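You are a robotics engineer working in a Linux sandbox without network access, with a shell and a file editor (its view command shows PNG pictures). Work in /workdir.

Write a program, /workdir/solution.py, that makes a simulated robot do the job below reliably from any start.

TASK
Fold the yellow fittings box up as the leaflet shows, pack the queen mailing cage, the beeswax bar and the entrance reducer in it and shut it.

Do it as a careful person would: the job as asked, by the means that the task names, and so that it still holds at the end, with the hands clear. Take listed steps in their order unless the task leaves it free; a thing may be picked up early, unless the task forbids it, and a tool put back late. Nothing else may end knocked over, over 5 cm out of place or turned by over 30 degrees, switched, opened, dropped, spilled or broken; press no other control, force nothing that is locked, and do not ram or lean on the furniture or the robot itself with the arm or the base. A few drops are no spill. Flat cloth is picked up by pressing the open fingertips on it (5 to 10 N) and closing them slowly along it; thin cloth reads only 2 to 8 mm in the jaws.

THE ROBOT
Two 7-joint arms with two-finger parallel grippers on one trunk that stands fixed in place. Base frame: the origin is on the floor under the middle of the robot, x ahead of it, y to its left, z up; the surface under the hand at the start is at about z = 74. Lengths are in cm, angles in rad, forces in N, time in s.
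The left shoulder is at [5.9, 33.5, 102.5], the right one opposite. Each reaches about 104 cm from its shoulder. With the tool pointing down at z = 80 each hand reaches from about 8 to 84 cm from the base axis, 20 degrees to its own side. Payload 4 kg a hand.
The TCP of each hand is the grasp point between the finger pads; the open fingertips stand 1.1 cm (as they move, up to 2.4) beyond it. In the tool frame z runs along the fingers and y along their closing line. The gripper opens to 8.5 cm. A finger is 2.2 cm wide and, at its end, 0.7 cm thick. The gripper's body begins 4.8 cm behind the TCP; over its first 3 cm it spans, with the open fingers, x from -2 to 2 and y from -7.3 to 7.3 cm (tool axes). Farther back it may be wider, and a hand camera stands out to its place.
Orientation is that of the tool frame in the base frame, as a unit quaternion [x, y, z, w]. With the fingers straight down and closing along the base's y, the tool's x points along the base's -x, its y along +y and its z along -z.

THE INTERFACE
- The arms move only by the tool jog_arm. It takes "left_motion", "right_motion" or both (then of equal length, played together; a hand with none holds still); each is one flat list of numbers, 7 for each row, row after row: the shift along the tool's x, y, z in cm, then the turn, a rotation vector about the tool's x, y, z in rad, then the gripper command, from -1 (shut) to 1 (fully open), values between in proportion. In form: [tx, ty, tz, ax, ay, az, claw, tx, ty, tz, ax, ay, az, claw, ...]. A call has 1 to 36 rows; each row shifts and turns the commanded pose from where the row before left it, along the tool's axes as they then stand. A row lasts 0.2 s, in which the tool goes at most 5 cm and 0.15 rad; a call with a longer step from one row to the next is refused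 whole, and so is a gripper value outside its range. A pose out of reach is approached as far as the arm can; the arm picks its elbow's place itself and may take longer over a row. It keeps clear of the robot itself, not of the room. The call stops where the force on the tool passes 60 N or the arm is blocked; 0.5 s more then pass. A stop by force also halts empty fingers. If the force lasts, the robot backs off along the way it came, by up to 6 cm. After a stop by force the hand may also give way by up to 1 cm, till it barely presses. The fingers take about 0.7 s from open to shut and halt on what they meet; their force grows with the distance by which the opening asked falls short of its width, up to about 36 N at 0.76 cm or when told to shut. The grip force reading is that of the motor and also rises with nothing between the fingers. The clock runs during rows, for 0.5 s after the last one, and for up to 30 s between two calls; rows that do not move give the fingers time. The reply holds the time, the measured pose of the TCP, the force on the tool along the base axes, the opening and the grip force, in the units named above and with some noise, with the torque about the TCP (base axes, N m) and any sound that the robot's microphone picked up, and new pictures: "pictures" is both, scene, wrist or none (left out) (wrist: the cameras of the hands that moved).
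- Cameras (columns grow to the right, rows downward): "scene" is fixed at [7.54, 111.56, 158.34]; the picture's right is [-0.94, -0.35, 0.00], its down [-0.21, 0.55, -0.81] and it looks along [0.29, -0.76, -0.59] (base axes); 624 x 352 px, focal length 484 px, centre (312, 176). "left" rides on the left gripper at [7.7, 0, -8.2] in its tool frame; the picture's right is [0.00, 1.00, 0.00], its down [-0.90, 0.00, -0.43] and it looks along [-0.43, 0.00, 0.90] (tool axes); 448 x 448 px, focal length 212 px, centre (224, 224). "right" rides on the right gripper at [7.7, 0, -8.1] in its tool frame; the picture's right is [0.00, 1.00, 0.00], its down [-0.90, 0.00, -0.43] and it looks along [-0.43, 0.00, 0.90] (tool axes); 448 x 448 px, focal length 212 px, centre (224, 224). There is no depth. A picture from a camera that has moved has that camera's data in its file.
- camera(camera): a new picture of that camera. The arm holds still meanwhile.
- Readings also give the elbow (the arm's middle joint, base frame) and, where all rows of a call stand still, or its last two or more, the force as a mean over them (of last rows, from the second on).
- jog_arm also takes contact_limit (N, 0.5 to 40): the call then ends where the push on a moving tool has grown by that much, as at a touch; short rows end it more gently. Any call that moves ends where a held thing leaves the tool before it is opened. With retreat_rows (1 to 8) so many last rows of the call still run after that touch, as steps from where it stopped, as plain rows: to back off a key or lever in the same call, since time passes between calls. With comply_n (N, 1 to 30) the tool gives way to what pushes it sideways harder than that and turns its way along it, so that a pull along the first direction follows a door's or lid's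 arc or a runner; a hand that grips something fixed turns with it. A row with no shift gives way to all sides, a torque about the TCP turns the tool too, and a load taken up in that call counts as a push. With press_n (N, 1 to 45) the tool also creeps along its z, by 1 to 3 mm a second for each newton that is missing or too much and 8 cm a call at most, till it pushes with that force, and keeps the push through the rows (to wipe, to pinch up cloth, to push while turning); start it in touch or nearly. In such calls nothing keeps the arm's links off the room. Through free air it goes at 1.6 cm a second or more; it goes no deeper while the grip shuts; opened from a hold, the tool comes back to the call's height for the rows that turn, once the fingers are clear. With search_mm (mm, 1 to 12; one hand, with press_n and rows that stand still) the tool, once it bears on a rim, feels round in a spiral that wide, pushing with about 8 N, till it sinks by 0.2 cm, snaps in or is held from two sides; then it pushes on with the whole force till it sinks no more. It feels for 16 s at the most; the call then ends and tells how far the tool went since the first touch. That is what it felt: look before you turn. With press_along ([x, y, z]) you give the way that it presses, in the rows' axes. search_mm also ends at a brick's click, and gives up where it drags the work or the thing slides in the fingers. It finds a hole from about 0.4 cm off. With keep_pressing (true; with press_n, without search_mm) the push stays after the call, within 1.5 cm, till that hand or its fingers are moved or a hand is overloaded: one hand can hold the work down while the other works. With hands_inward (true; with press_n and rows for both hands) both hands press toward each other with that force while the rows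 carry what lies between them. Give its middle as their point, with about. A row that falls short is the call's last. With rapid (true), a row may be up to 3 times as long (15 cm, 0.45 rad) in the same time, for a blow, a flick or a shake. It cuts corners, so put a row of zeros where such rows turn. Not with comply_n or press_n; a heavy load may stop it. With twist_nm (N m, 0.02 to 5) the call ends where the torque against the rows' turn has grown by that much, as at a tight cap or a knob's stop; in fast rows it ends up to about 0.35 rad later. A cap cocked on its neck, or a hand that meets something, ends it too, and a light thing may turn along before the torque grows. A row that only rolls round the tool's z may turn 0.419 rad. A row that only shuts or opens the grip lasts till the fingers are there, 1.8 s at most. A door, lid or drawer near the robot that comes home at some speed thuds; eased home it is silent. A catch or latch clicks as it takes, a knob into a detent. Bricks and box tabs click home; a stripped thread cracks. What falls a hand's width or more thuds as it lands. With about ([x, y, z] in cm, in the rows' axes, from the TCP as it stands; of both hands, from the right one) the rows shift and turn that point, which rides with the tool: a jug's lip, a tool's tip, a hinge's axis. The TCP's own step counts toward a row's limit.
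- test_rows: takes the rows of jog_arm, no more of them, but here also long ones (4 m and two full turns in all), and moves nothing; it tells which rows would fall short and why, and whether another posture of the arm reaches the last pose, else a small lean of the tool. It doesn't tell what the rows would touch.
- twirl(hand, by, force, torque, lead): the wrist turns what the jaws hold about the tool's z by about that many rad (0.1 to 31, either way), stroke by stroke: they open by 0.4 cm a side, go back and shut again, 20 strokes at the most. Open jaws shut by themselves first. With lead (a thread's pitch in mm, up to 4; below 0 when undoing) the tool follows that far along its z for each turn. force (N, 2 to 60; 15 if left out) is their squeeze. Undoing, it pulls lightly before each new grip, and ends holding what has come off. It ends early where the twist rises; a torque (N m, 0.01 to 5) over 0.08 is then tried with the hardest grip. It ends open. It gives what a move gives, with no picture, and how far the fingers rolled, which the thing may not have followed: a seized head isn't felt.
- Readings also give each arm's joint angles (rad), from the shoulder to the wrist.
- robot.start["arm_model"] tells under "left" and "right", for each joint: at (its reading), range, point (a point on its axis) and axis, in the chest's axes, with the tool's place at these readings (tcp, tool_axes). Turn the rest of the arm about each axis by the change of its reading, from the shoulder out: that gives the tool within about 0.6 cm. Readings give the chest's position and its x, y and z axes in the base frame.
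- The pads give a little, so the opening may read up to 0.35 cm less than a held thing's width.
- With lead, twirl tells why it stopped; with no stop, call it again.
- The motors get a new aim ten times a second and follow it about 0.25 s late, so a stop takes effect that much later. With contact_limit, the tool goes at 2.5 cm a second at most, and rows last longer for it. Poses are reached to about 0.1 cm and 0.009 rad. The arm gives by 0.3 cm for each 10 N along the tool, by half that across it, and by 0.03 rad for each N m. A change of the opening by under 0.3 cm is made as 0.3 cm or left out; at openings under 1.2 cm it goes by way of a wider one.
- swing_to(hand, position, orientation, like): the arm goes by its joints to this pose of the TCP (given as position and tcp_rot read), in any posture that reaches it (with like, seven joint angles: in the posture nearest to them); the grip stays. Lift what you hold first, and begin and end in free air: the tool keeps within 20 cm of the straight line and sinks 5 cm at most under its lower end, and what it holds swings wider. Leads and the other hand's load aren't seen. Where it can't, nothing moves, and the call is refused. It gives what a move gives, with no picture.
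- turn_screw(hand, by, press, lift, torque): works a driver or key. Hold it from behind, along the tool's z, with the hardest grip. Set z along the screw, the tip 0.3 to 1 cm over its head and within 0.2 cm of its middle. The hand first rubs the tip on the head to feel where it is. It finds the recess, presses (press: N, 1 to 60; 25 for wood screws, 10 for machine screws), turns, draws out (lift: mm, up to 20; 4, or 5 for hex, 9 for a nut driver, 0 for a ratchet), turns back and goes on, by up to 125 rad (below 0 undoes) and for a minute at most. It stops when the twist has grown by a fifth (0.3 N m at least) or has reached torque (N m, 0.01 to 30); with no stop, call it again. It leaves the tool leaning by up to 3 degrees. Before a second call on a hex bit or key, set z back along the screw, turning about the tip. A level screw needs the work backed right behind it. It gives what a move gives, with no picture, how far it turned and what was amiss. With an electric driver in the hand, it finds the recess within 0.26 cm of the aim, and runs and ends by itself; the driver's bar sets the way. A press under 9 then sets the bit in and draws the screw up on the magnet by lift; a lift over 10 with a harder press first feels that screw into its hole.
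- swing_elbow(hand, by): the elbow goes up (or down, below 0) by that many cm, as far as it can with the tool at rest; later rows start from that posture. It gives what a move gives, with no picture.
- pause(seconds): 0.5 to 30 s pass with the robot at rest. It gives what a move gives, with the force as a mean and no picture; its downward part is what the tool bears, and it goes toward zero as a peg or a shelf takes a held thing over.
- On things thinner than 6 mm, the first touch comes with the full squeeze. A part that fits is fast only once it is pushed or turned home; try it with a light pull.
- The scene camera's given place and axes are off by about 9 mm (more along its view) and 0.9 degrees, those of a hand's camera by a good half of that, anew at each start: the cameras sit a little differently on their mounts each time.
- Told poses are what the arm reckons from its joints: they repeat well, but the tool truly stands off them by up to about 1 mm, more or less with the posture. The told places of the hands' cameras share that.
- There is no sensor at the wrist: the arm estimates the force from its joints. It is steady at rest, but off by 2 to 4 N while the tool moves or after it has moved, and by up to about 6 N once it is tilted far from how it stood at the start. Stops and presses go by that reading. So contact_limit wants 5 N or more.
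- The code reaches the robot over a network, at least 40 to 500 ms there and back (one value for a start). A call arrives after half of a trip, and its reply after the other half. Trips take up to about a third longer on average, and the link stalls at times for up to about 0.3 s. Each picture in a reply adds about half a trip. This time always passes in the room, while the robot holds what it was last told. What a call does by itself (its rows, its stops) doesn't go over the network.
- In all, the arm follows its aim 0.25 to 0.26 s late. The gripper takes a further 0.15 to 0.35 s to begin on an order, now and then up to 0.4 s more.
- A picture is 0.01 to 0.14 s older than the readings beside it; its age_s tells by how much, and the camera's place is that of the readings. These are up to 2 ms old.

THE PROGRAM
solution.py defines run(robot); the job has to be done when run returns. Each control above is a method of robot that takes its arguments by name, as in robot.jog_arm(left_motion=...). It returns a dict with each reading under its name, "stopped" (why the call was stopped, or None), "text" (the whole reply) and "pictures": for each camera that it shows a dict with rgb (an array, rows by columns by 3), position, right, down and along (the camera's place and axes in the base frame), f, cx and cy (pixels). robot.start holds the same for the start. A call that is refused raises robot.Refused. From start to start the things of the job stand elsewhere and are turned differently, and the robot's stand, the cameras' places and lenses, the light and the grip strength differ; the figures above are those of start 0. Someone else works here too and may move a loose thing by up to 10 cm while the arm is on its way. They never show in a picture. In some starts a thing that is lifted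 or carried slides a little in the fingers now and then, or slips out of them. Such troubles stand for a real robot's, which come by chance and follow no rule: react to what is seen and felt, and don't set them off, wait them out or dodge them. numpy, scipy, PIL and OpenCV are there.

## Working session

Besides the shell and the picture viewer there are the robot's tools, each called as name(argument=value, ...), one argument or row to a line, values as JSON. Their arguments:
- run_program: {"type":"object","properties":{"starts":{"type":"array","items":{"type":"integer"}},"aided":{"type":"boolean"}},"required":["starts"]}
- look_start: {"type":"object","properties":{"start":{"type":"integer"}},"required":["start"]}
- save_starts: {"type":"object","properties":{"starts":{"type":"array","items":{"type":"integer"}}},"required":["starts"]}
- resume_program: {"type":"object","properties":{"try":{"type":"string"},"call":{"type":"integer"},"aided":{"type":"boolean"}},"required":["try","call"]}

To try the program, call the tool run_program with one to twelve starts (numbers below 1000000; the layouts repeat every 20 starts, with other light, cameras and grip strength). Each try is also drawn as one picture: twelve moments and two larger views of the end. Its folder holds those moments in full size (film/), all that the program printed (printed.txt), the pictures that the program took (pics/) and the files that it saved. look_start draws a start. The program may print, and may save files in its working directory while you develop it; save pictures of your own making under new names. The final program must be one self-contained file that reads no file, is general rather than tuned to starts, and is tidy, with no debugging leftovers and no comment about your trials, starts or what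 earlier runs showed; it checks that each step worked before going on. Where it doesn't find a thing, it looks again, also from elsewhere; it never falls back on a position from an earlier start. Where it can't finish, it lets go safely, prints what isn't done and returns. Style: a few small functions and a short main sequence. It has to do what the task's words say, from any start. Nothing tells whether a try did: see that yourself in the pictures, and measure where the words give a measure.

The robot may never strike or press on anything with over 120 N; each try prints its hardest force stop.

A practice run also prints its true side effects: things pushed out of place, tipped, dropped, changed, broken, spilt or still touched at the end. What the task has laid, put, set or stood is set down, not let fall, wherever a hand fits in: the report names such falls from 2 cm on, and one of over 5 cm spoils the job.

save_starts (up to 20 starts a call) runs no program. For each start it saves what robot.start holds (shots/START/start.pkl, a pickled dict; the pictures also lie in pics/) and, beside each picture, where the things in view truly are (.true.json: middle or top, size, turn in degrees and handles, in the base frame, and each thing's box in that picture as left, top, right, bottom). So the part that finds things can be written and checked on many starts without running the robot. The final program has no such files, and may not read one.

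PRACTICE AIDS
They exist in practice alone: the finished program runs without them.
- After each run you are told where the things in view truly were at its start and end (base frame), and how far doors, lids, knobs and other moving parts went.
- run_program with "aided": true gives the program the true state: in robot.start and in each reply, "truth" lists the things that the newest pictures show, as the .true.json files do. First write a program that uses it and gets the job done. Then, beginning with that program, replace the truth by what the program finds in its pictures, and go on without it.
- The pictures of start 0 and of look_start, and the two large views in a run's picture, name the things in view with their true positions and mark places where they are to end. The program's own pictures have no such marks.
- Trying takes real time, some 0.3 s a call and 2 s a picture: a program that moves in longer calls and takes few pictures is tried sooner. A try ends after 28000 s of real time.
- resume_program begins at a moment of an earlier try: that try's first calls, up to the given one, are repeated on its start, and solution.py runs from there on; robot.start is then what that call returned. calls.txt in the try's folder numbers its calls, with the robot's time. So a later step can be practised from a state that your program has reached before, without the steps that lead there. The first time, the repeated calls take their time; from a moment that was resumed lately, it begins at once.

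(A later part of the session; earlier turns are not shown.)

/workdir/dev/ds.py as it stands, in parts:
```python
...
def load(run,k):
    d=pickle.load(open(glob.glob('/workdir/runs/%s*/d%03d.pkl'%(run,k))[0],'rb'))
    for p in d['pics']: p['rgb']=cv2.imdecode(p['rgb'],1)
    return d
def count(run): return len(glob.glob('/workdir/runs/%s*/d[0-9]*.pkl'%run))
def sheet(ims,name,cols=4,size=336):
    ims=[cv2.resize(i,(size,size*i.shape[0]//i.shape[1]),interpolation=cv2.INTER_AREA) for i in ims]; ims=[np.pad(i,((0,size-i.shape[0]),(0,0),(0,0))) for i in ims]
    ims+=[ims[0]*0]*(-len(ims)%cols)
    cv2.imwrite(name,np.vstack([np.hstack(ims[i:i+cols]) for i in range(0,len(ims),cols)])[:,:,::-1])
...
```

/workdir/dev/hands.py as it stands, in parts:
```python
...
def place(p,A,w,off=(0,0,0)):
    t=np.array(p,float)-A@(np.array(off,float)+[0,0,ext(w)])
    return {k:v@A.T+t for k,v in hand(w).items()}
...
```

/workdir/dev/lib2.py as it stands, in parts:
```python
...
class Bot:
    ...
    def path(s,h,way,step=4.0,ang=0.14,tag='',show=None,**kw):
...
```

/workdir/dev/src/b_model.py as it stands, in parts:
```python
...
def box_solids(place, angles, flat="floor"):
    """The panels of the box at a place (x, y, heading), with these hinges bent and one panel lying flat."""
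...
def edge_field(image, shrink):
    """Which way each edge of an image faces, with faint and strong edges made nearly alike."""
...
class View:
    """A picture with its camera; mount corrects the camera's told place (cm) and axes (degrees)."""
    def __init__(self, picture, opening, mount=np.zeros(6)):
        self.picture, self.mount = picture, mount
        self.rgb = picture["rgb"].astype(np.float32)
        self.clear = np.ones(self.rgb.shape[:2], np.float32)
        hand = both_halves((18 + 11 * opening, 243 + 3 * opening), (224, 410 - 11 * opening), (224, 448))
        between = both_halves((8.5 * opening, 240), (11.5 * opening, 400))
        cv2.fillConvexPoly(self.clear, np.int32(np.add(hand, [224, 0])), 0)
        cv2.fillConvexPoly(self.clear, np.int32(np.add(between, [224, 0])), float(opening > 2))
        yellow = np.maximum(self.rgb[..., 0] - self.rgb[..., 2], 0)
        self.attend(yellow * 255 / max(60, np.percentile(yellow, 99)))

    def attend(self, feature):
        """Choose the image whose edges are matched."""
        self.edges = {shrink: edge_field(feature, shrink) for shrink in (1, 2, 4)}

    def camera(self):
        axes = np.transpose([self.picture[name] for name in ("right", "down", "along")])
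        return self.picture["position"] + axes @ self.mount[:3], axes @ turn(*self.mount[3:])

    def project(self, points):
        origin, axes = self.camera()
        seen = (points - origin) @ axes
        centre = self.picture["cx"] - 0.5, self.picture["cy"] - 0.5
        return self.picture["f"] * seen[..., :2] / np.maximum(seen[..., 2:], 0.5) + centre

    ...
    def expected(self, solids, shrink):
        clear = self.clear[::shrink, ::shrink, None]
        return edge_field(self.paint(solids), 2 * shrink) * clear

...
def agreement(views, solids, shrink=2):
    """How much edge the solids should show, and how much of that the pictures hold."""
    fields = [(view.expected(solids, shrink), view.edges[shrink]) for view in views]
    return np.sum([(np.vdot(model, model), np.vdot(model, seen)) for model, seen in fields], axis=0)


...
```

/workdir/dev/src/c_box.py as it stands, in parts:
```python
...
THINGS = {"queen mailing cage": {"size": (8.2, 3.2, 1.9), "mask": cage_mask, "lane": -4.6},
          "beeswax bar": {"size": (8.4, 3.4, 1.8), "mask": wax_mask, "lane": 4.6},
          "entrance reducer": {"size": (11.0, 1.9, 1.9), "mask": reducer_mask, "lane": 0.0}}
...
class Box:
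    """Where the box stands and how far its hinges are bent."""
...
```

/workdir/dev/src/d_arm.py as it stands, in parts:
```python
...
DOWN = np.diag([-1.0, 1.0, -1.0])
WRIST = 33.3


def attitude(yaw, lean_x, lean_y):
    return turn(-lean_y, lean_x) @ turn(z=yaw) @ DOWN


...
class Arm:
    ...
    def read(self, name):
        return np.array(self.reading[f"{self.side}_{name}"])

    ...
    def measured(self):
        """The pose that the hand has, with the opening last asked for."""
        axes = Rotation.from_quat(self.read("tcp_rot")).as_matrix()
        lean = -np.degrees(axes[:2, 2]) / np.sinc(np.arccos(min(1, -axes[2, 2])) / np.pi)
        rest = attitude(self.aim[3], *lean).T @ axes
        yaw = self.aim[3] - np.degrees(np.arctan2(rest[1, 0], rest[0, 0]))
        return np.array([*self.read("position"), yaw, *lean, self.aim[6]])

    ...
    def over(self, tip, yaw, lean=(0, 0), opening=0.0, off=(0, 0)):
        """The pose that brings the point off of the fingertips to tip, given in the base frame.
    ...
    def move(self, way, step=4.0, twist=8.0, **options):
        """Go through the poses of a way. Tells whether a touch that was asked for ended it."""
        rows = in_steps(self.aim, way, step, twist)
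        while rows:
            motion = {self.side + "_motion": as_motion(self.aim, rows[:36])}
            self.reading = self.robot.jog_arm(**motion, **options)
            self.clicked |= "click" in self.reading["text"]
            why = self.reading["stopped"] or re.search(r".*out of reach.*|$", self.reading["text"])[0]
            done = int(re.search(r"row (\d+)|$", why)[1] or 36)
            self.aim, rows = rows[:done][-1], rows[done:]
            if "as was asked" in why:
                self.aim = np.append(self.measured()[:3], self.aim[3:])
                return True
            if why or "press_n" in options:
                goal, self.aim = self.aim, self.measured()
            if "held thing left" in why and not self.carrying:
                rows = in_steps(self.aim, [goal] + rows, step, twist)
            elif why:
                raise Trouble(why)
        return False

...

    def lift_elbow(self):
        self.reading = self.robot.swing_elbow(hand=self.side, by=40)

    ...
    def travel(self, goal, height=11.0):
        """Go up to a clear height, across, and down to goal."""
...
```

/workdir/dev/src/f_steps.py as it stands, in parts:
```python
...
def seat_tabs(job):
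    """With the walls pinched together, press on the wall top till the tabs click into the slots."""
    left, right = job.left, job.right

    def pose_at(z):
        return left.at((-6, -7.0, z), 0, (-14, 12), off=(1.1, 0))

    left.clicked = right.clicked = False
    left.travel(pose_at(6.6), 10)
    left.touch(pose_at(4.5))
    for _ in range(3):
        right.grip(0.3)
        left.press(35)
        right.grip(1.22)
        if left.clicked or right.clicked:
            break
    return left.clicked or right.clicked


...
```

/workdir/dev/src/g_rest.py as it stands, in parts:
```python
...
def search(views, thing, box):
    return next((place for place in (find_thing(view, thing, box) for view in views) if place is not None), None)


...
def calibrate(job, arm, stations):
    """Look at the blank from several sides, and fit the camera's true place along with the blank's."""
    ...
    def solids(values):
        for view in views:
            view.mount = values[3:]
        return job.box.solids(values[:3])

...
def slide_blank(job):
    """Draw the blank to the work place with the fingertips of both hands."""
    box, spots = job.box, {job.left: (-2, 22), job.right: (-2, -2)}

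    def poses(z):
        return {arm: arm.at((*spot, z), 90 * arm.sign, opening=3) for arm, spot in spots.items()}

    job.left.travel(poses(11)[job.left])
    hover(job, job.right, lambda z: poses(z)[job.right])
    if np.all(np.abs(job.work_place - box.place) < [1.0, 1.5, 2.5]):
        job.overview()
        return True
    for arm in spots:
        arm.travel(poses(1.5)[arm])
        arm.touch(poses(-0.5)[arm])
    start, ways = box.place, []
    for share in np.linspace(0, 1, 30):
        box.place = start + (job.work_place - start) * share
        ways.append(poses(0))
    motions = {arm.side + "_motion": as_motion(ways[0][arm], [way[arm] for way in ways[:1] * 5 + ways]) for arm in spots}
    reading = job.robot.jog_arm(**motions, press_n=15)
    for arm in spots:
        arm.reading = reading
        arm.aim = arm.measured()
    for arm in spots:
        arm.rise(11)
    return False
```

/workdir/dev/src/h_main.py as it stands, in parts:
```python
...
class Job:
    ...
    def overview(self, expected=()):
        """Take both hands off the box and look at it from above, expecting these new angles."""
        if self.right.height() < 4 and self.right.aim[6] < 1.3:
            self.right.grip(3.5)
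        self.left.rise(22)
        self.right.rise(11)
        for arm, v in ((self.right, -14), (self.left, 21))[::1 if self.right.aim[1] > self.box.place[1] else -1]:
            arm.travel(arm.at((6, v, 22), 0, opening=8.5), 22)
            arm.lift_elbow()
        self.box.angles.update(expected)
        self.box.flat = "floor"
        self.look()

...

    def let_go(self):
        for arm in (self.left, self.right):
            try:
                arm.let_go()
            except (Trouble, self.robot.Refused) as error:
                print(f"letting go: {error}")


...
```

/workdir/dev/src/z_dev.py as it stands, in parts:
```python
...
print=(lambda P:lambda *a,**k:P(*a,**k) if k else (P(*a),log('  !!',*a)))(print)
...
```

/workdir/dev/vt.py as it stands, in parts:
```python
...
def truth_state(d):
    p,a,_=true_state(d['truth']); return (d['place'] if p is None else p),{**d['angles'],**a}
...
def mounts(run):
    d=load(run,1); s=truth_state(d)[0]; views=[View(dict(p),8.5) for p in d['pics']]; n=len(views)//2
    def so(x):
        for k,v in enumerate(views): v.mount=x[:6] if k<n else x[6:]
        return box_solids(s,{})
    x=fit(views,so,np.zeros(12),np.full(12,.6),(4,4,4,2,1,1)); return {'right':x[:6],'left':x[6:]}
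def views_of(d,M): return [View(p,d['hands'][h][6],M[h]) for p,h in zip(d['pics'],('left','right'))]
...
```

```bash
cd /workdir; cat dev/ds.py; cat dev/vt.py | head -70
```

```text
import pickle,glob,cv2,numpy as np,sys
def load(run,k):
    d=pickle.load(open(glob.glob('/workdir/runs/%s*/d%03d.pkl'%(run,k))[0],'rb'))
    for p in d['pics']: p['rgb']=cv2.imdecode(p['rgb'],1)
    return d
def count(run): return len(glob.glob('/workdir/runs/%s*/d[0-9]*.pkl'%run))
def sheet(ims,name,cols=4,size=336):
    ims=[cv2.resize(i,(size,size*i.shape[0]//i.shape[1]),interpolation=cv2.INTER_AREA) for i in ims]; ims=[np.pad(i,((0,size-i.shape[0]),(0,0),(0,0))) for i in ims]
    ims+=[ims[0]*0]*(-len(ims)%cols)
    cv2.imwrite(name,np.vstack([np.hstack(ims[i:i+cols]) for i in range(0,len(ims),cols)])[:,:,::-1])
if __name__=='__main__':
    ims=[]
    for k in sys.argv[2:]:
        d=load(sys.argv[1],int(k))
        for p in d['pics']:
            i=p['rgb'].copy(); cv2.putText(i,'%s %s'%(k,d['stage']),(5,440),0,.6,(255,255,255),2); ims.append(i)
    sheet(ims,'/tmp/m.png',6,260)
import sys,time; sys.path.insert(0,'/workdir/dev')
from ds import *
NAMES={-1:'near',1:'far'}
for f in ('a_head','b_model','z_aid'): exec(open('/workdir/dev/src/%s.py'%f).read())
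def truth_state(d):
    p,a,_=true_state(d['truth']); return (d['place'] if p is None else p),{**d['angles'],**a}
def overlay(v,solids,z=2):
    im=cv2.resize(v.picture['rgb'],None,fx=z,fy=z,interpolation=cv2.INTER_CUBIC)
    for faces,n,_ in solids:
        front=int(n@(v.camera()[0]-faces[0].mean(0))>0)
        cv2.polylines(im,[np.int32(16*(z*(v.project(faces[front])+.5)-.5))],True,(0,0,255),1,cv2.LINE_AA,4)
    im[cv2.resize(v.clear,None,fx=z,fy=z)<.5]//=2
    return im
def calibrate(pics,place,fs=1e-3):
    views=[View(dict(p),8.5) for p in pics]; f0=[p['f'] for p in pics]; n=len(pics)//2
    def so(x):
        for k,v in enumerate(views): v.mount=x[3:9] if k<n else x[9:15]; v.picture['f']=f0[k]*(1+x[15+k//n]/100)
        return box_solids(x[:3],{})
    vals=fit(views,so,[*place,*np.zeros(14)],np.array([9,9,9,*[.6]*12,fs,fs]),(4,4,4,2,1,1))
    a=agreement(views,so(vals)); return vals,views,a[1]/a[0]
exec(open('/workdir/dev/src/c_box.py').read())
def mounts(run):
    d=load(run,1); s=truth_state(d)[0]; views=[View(dict(p),8.5) for p in d['pics']]; n=len(views)//2
    def so(x):
        for k,v in enumerate(views): v.mount=x[:6] if k<n else x[6:]
        return box_solids(s,{})
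    x=fit(views,so,np.zeros(12),np.full(12,.6),(4,4,4,2,1,1)); return {'right':x[:6],'left':x[6:]}
def views_of(d,M): return [View(p,d['hands'][h][6],M[h]) for p,h in zip(d['pics'],('left','right'))]
def track(run,ks=None,show=False):
    M=mounts(run); rs=np.random.RandomState(0); ims=[]; E=[]
    for k in ks or range(2,count(run)+1):
        d=load(run,k)
        if d['kind']!='look': continue
        P,A=truth_state(d); b=Box(); b.place=P+rs.randn(3)*[.3,.3,.7]; b.angles={n:a for n,a in d['angles'].items() if abs(a)>.9}; b.flat='lid' if d['pinned'] else 'floor'
        V=views_of(d,M); t=time.time(); q=b.settle(V)
        if d['panels']:
            for p in d['panels']: b.scan(V,p)
            q=b.settle(V,d['panels'])
        e=b.place-P; E.append(e); ae=[b.angles[p]-A[p] for p in d['panels']]
        if ks or (abs(e)>[.15,.15,.5]).any() or q<.5 or max(map(abs,ae+[0]))>3.5: print(run[4:],k,d['stage'][:9],e,'q %.2f'%q,' '.join('%s %.0f/%.0f'%(short(p),b.angles[p],A[p]) for p in d['panels']))
        if show: ims+=[overlay(v,b.solids()) for v in V]
    print(run,'rms',np.sqrt(np.mean(np.square(E),0)),'t %.1f'%(time.time()-t))
    if show: sheet(ims,'/tmp/m.png',4,448)
```

```bash
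cd /workdir; cat > dev/v2.py <<'E'
import sys,time; sys.path.insert(0,'/workdir/dev')
from ds import *
DEBUG=[0,0]
for f in ('a_head','b_model','c_box'): exec(open('/workdir/dev/src/%s.py'%f).read())
np.set_printoptions(precision=2, suppress=True, linewidth=200)
def scene(run,k):
    d=load(run,k); b=Box(); b.place,b.angles,b.flat=d['place'],dict(d['angles']),d['flat']
    return d,b,[View(p,o,m) for p,o,m in zip(d['pics'],d['opening'],d['mounts'])]
def overlay(v,solids,z=2):
    im=cv2.resize(v.picture['rgb'],None,fx=z,fy=z,interpolation=cv2.INTER_CUBIC)
    for faces,n,_ in solids:
        front=int(n@(v.camera()[0]-faces[0].mean(0))>0)
        cv2.polylines(im,[np.int32(16*(z*(v.project(faces[front])+.5)-.5))],True,(0,0,255),1,cv2.LINE_AA,4)
    im[cv2.resize(v.clear,None,fx=z,fy=z)<.5]//=2
    return im
def masks(run,ks,size=300):
    ims=[]
    for k in ks:
        d,b,V=scene(run,k); v=V[-1]; ims.append(v.picture['rgb'])
        for t in THINGS: ims.append(np.uint8(np.dstack([255*THINGS[t]['mask'](v,b)*v.clear]*3)))
    sheet(ims,'/tmp/m.png',4,size)
E
python3 -c "
exec(open('dev/v2.py').read()); masks('049_start2',[3,4,21,23])"
```

```text
(no output)
```

View /tmp/m.png

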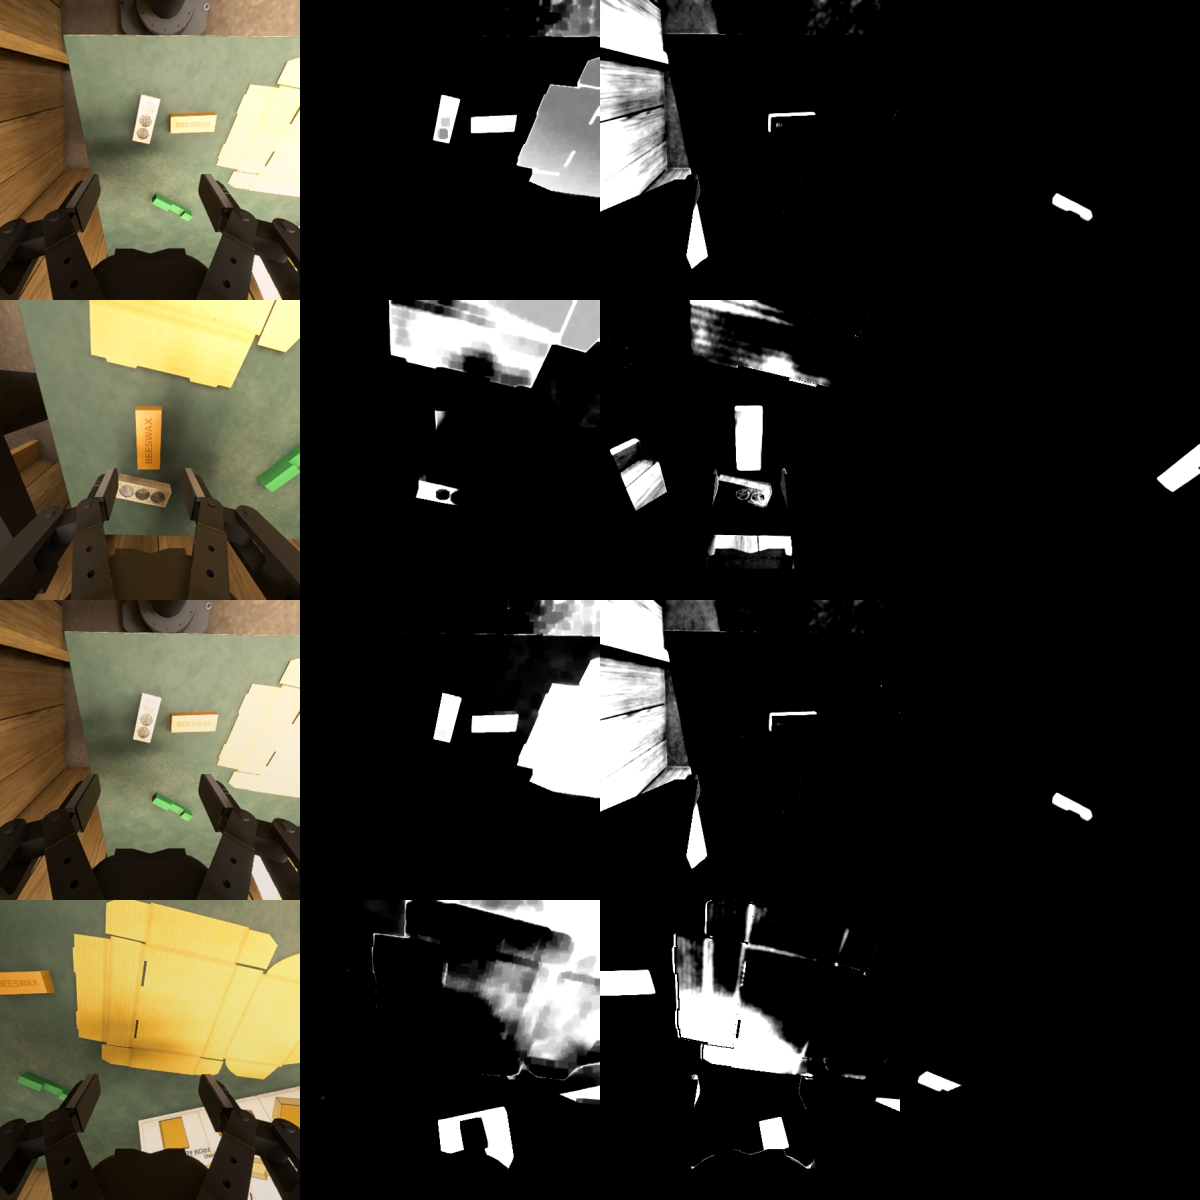

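```bash
cd /workdir; python3 -c "
exec(open('dev/v2.py').read())
ims=[]
for k in (32,34,35,38):
    d,b,V=scene('049_start2',k); ims+=[overlay(v,b.solids()) for v in V]; print(k,b.angles,[agreement([v],b.solids()) for v in V])
sheet(ims,'/tmp/m.png',4,400)
import json,collections
c=collections.Counter()
for i in range(20):
    for t in json.load(open(glob.glob('shots/%d/pics/*scene.true.json'%i)[0])): c[t['name'] if isinstance(t,dict) else t]+=1
print(c)
"
```

```text
32 {} [array([2861.22, 2719.11], dtype=float32), array([1807.84,  735.01], dtype=float32)]
34 {'near side': 26} [array([2156.58, -128.22], dtype=float32), array([2228.93,  650.09], dtype=float32)]
35 {'near side': np.float64(24.8852870546983)} [array([2202.8, 1999.1], dtype=float32), array([1988.13,  659.33], dtype=float32)]
38 {'near side': np.float64(24.8852870546983)} [array([2270.07, 2197.74], dtype=float32), array([1971.84,  342.72], dtype=float32)]
Counter({'time_s': 20, 'things': 20})
```

View /tmp/m.png

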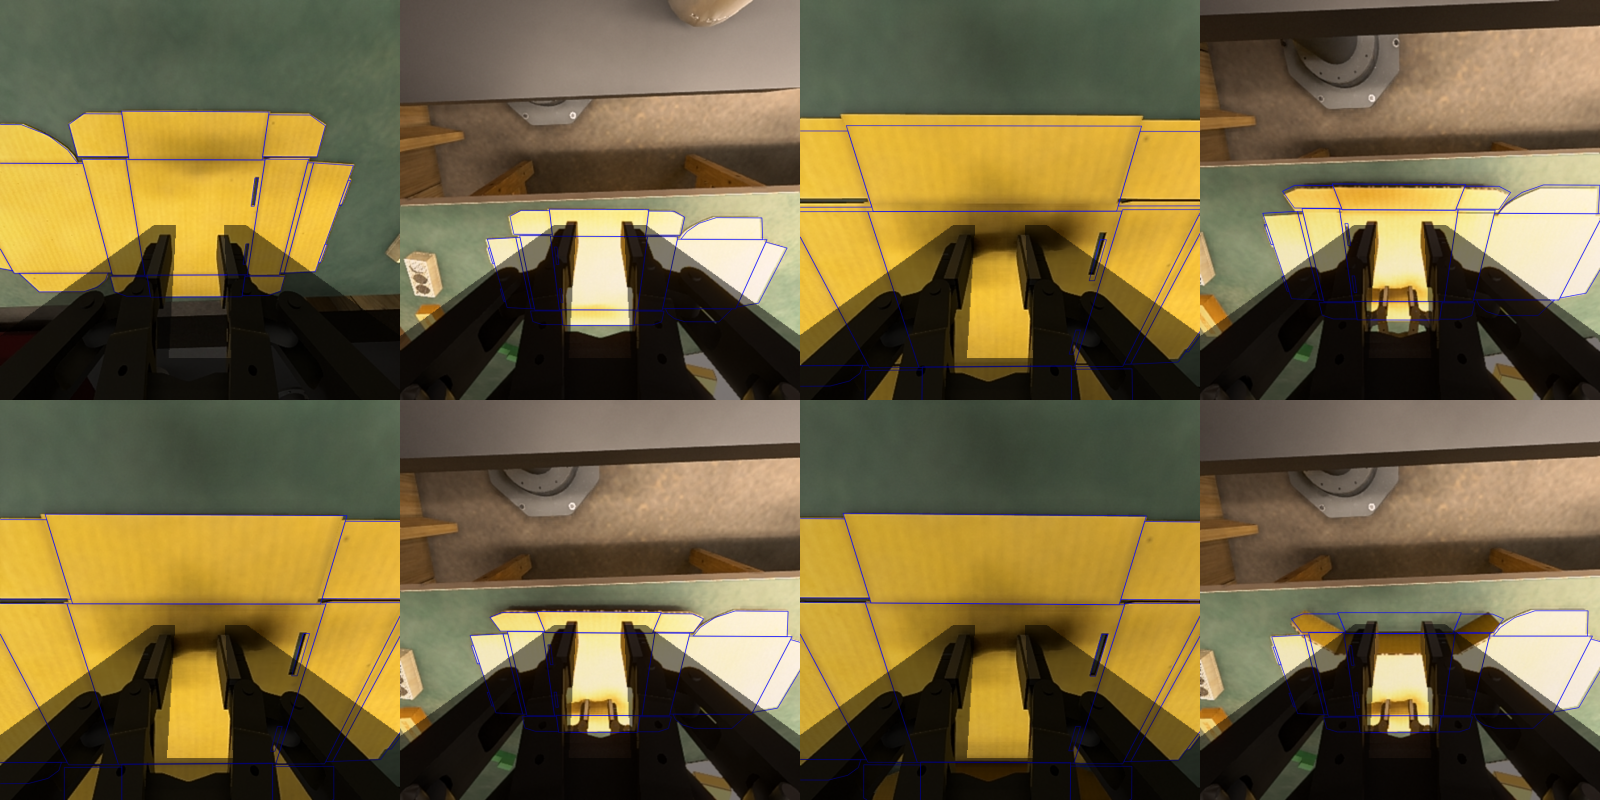

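```bash
cd /workdir; cat > /tmp/feat.py <<'E'
exec(open('/workdir/dev/vt.py').read())
import glob
feats={'old':lambda c:(lambda y:y*255/max(60,np.percentile(y,99)))(np.maximum(c[...,0]-c[...,2],0)),
 'A':lambda c:c@np.float32([2,-1,-.4]),'B':lambda c:c@np.float32([2,-.6,-.9]),'C':lambda c:c@np.float32([1.7,0,-1]),'D':lambda c:c@np.float32([3,-1.5,-.6]),
 'E':lambda c:np.maximum(c[...,0]-c[...,2],3*(c[...,0]-200))*1.4}
for run in sorted(glob.glob('/workdir/runs/04[5-9]*')):
    run=run.split('/')[-1]; n=count(run)
    if n<10: continue
    new=run.startswith('049'); M=None if new else mounts(run); S={f:[] for f in feats}
    for k in range(2,n+1,1 if new else 2):
        d=load(run,k)
        if d['kind']!='look': continue
        P,A=truth_state(d); A={a:b for a,b in A.items() if abs(b)>.9}
        V=[View(p,o,m) for p,o,m in zip(d['pics'],d['opening'],d['mounts'])] if new else views_of(d,M)
        so=box_solids(P,A,'floor' if new else 'lid' if d['pinned'] else 'floor')
        for v in V:
            m=v.expected(so,2); e=np.vdot(m,m)
            if e<500: continue
            for f in feats: S[f].append(np.vdot(m,edge_field(feats[f](v.rgb),2))/e)
    print(run,' '.join('%s %.2f/%.2f'%(f,np.mean(S[f]),np.percentile(S[f],10)) for f in feats))
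E
python3 /tmp/feat.py
```

```text
047_start16 old 0.69/0.32 A 0.66/0.28 B 0.69/0.29 C 0.68/0.26 D 0.69/0.28 E 0.69/0.32
048_start10 old 0.80/0.56 A 0.78/0.53 B 0.80/0.56 C 0.80/0.56 D 0.81/0.57 E 0.80/0.56
048_start16 old 0.78/0.63 A 0.75/0.52 B 0.78/0.57 C 0.77/0.55 D 0.78/0.56 E 0.78/0.63
048_start2 old 0.79/0.56 A 0.77/0.55 B 0.79/0.57 C 0.80/0.58 D 0.80/0.58 E 0.82/0.58
048_start7 old 0.82/0.64 A 0.79/0.57 B 0.81/0.62 C 0.82/0.63 D 0.82/0.61 E 0.81/0.67
049_start12 old 0.93/0.87 A 0.91/0.86 B 0.93/0.88 C 0.94/0.89 D 0.94/0.88 E 0.92/0.87
049_start2 old 0.78/0.38 A 0.86/0.71 B 0.85/0.65 C 0.87/0.69 D 0.89/0.74 E 0.91/0.81
```

```bash
cd /workdir; cat > /tmp/ed.py <<'E'
def sub(f,a,b,n=1):
    p='/workdir/dev/src/'+f+'.py'; s=open(p).read()
    assert s.count(a)>=1,(f,a); assert n!=1 or s.count(a)==1,('many',f,a); open(p,'w').write(s.replace(a,b))
def between(f,a,b,new):
    p='/workdir/dev/src/'+f+'.py'; s=open(p).read(); i=s.index(a); j=s.index(b,i) if b else len(s); open(p,'w').write(s[:i]+new+s[j:])
E
cp /tmp/ed.py dev/ed.py
python3 - <<'E'
exec(open('/workdir/dev/ed.py').read())
sub('b_model','''        yellow = np.maximum(self.rgb[..., 0] - self.rgb[..., 2], 0)
        self.attend(yellow * 255 / max(60, np.percentile(yellow, 99)))
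''','''        red, _, blue = cv2.split(self.rgb)
        self.attend(1.4 * np.maximum(red - blue, 3 * (red - 200)).clip(0))  # yellow, or white with glare
''')
sub('d_arm','''WRIST = 33.3
''','''WRIST = 33.3
POSTURES = {"left": [-0.6, 0.56, -0.8, 1.5, 0.42, 1.25, 2.85], "right": [0.5, 0.8, -0.45, 1.0, 0.3, 1.4, 2.15]}
''')
between('d_arm','    def lift_elbow','    def let_go','''    def relax(self):
        """Take up the usual posture again, with the elbow clear of the other arm and of the room."""
        if np.abs(self.read("joint angles") - POSTURES[self.side])[2] > 0.25:
            quaternion = Rotation.from_matrix(attitude(*self.aim[3:6])).as_quat()
            self.reading = self.robot.swing_to(hand=self.side, position=self.aim[:3].tolist(),
                                               orientation=quaternion.tolist(), like=POSTURES[self.side])
            self.aim = self.measured()

''')
sub('d_arm','''            if "held thing left" in why and not self.carrying:
''','''            if re.search(r"short by 0\\.[0-5] cm and 0\\.0", why):
                continue
            if "held thing left" in why and not self.carrying:
''')
sub('h_main','''[::1 if self.right.aim[1] > self.box.place[1] else -1]''','''[::1 if self.right.aim[1] > self.box.place[1] + 8 else -1]''')
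sub('h_main','arm.lift_elbow()','arm.relax()')
sub('g_rest','''    start, ways = box.place, []
    for share in np.linspace(0, 1, 30):
        box.place = start + (job.work_place - start) * share
        ways.append(poses(0))
''','''    start, ways, missing = box.place, [], job.work_place - box.place
    for share in np.linspace(0, 1, 30):
        box.place = start + share * (missing + np.clip(missing, [-1.5, -2, -6], [1.5, 2, 6]))  # the fingers slip
        ways.append(poses(0))
    box.place = job.work_place
''')
sub('g_rest','< [1.0, 1.5, 2.5]','< [1.0, 1.5, 3.5]')
sub('g_rest','''    left, right = job.left, job.right
    calibrate(job, left,''','''    left, right = job.left, job.right
    for arm in (left, right):
        arm.travel(arm.over((*arm.aim[:2], 24), 0, opening=8.5), 24)
        arm.relax()
    calibrate(job, left,''')
E
grep -n "def carry_out" -A3 dev/src/h_main.py | head; python3 - <<'E'
import json,glob,collections,pickle
c=collections.Counter()
for i in range(20):
    T=json.load(open(glob.glob('/workdir/shots/%d/pics/*scene.true.json'%i)[0]))['things']
    for t in T: c[t['name']]+=1
    S=pickle.load(open('/workdir/shots/%d/start.pkl'%i,'rb'))
    print(i,S['left_position'],S['right_position'],S['left_joint angles'][2],S['left_joint angles'][6],S['right_joint angles'][2],S['right_joint angles'][6],[ (t['name'][:3],[round(x) for x in t['centre'][:2]]) for t in T if t['name'][:3] in('que','bee','ent')])
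print(c)
E
```

```text
28:    def carry_out(self, tries, step, *details):
29-        """Repeat a step till its own check is passed; after a trouble, let go and begin it anew."""
30-        trouble = None
31-        for _ in range(tries):
0 [51.5, 17.31, 98.87] [51.61, -16.96, 101.54] -0.867 2.424 -0.749 2.498 [('que', [33, -14]), ('bee', [42, -13]), ('ent', [70, -4])]
1 [51.23, 18.08, 100.89] [49.5, -22.5, 97.98] -0.75 2.515 -1.042 2.421 [('que', [60, -7]), ('bee', [42, -14]), ('ent', [31, -18])]
2 [51.68, 35.56, 98.85] [51.4, -17.8, 97.21] 0.813 -2.747 -0.759 2.466 [('que', [42, -8]), ('bee', [43, 0]), ('ent', [64, -2])]
3 [44.81, 10.44, 103.86] [45.54, -29.7, 102.74] -0.562 2.421 -1.522 2.36 [('que', [44, -25]), ('bee', [52, -25]), ('ent', [64, -13])]
4 [53.28, 28.05, 101.54] [49.88, -21.58, 99.41] -1.178 2.512 -1.044 2.417 [('que', [33, -6]), ('bee', [47, -16]), ('ent', [61, -15])]
5 [50.64, 19.62, 101.43] [48.71, -24.08, 100.04] -0.66 2.594 -1.014 2.501 [('que', [58, -15]), ('bee', [32, -7]), ('ent', [46, -21])]
6 [49.22, 23.23, 100.02] [52.08, -15.34, 101.08] -0.878 2.557 -0.712 2.485 [('que', [56, -5]), ('bee', [39, -8]), ('ent', [34, -20])]
7 [48.32, 24.86, 101.77] [52.54, -13.76, 100.38] -1.1 2.499 -0.698 2.457 [('que', [64, -8]), ('bee', [48, -11]), ('ent', [56, -6])]
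8 [44.6, 11.09, 104.33] [54.34, -31.25, 98.32] -0.557 2.443 -1.066 2.606 [('que', [48, -14]), ('bee', [34, -31]), ('ent', [49, -24])]
9 [51.31, 36.02, 100.76] [51.81, -16.51, 97.76] -1.279 2.618 -0.747 2.457 [('que', [44, -14]), ('bee', [66, -9]), ('ent', [41, -3])]
10 [44.52, 11.48, 106.85] [58.37, -36.85, 97.28] -0.391 2.517 1.148 -2.536 [('que', [50, -25]), ('bee', [34, -13]), ('ent', [60, -26])]
11 [42.19, 18.26, 107.48] [49.82, -21.48, 100.21] -0.618 2.613 -1.018 2.442 [('que', [42, -15]), ('bee', [62, -10]), ('ent', [53, -15])]
12 [49.97, 37.9, 98.96] [44.79, -10.52, 105.47] 0.538 -2.824 -0.564 2.429 [('que', [28, -3]), ('bee', [44, -7]), ('ent', [56, 1])]
13 [50.12, 21.02, 99.54] [48.65, -24.2, 106.51] -0.658 2.609 -1.18 2.484 [('que', [50, -13]), ('bee', [61, -17]), ('ent', [48, -7])]
14 [52.98, 33.51, 98.95] [51.64, -16.89, 101.6] 0.82 -2.782 -0.689 2.524 [('que', [46, -14]), ('bee', [64, -3]), ('ent', [44, -1])]
15 [50.22, 20.73, 104.43] [45.84, -29.21, 106.12] -0.806 2.571 -1.052 2.707 [('que', [35, -13]), ('bee', [49, -17]), ('ent', [72, -8])]
16 [49.28, 30.4, 108.09] [52.16, -15.24, 101.65] -1.251 2.602 -0.709 2.489 [('que', [56, -4]), ('bee', [37, -4]), ('ent', [45, -19])]
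17 [52.61, 13.56, 101.83] [47.67, -26.15, 100.4] -0.733 2.447 -1.255 2.412 [('que', [38, -15]), ('bee', [53, -21]), ('ent', [65, -30])]
18 [47.69, 25.97, 108.13] [50.17, -20.91, 99.8] -1.005 2.641 -0.874 2.501 [('que', [43, -16]), ('bee', [61, -2]), ('ent', [54, -15])]
19 [52.42, 14.36, 101.71] [49.76, -21.82, 105.23] -0.595 2.52 -1.011 2.503 [('que', [44, -13]), ('bee', [61, -11]), ('ent', [57, -19])]
Counter({'yellow fittings box': 20, 'queen mailing cage': 20, 'yellow fittings box inside': 20, 'beeswax bar': 20, 'entrance reducer': 20, 'yellow fittings box right back ear': 20, 'yellow fittings box back wall': 20, 'yellow fittings box lid': 19, 'yellow fittings box right side': 17, 'yellow fittings box front wall': 17, 'yellow fittings box right lid wing': 17, 'yellow fittings box wall top': 16, 'yellow fittings box inner wall': 15, 'yellow fittings box left side': 15, 'yellow fittings box left back ear': 15, 'yellow fittings box right front ear': 14, 'fittings box leaflet': 12, 'yellow fittings box left lid wing': 8, 'yellow fittings box lid flap': 8, 'yellow fittings box left front ear': 7})
```

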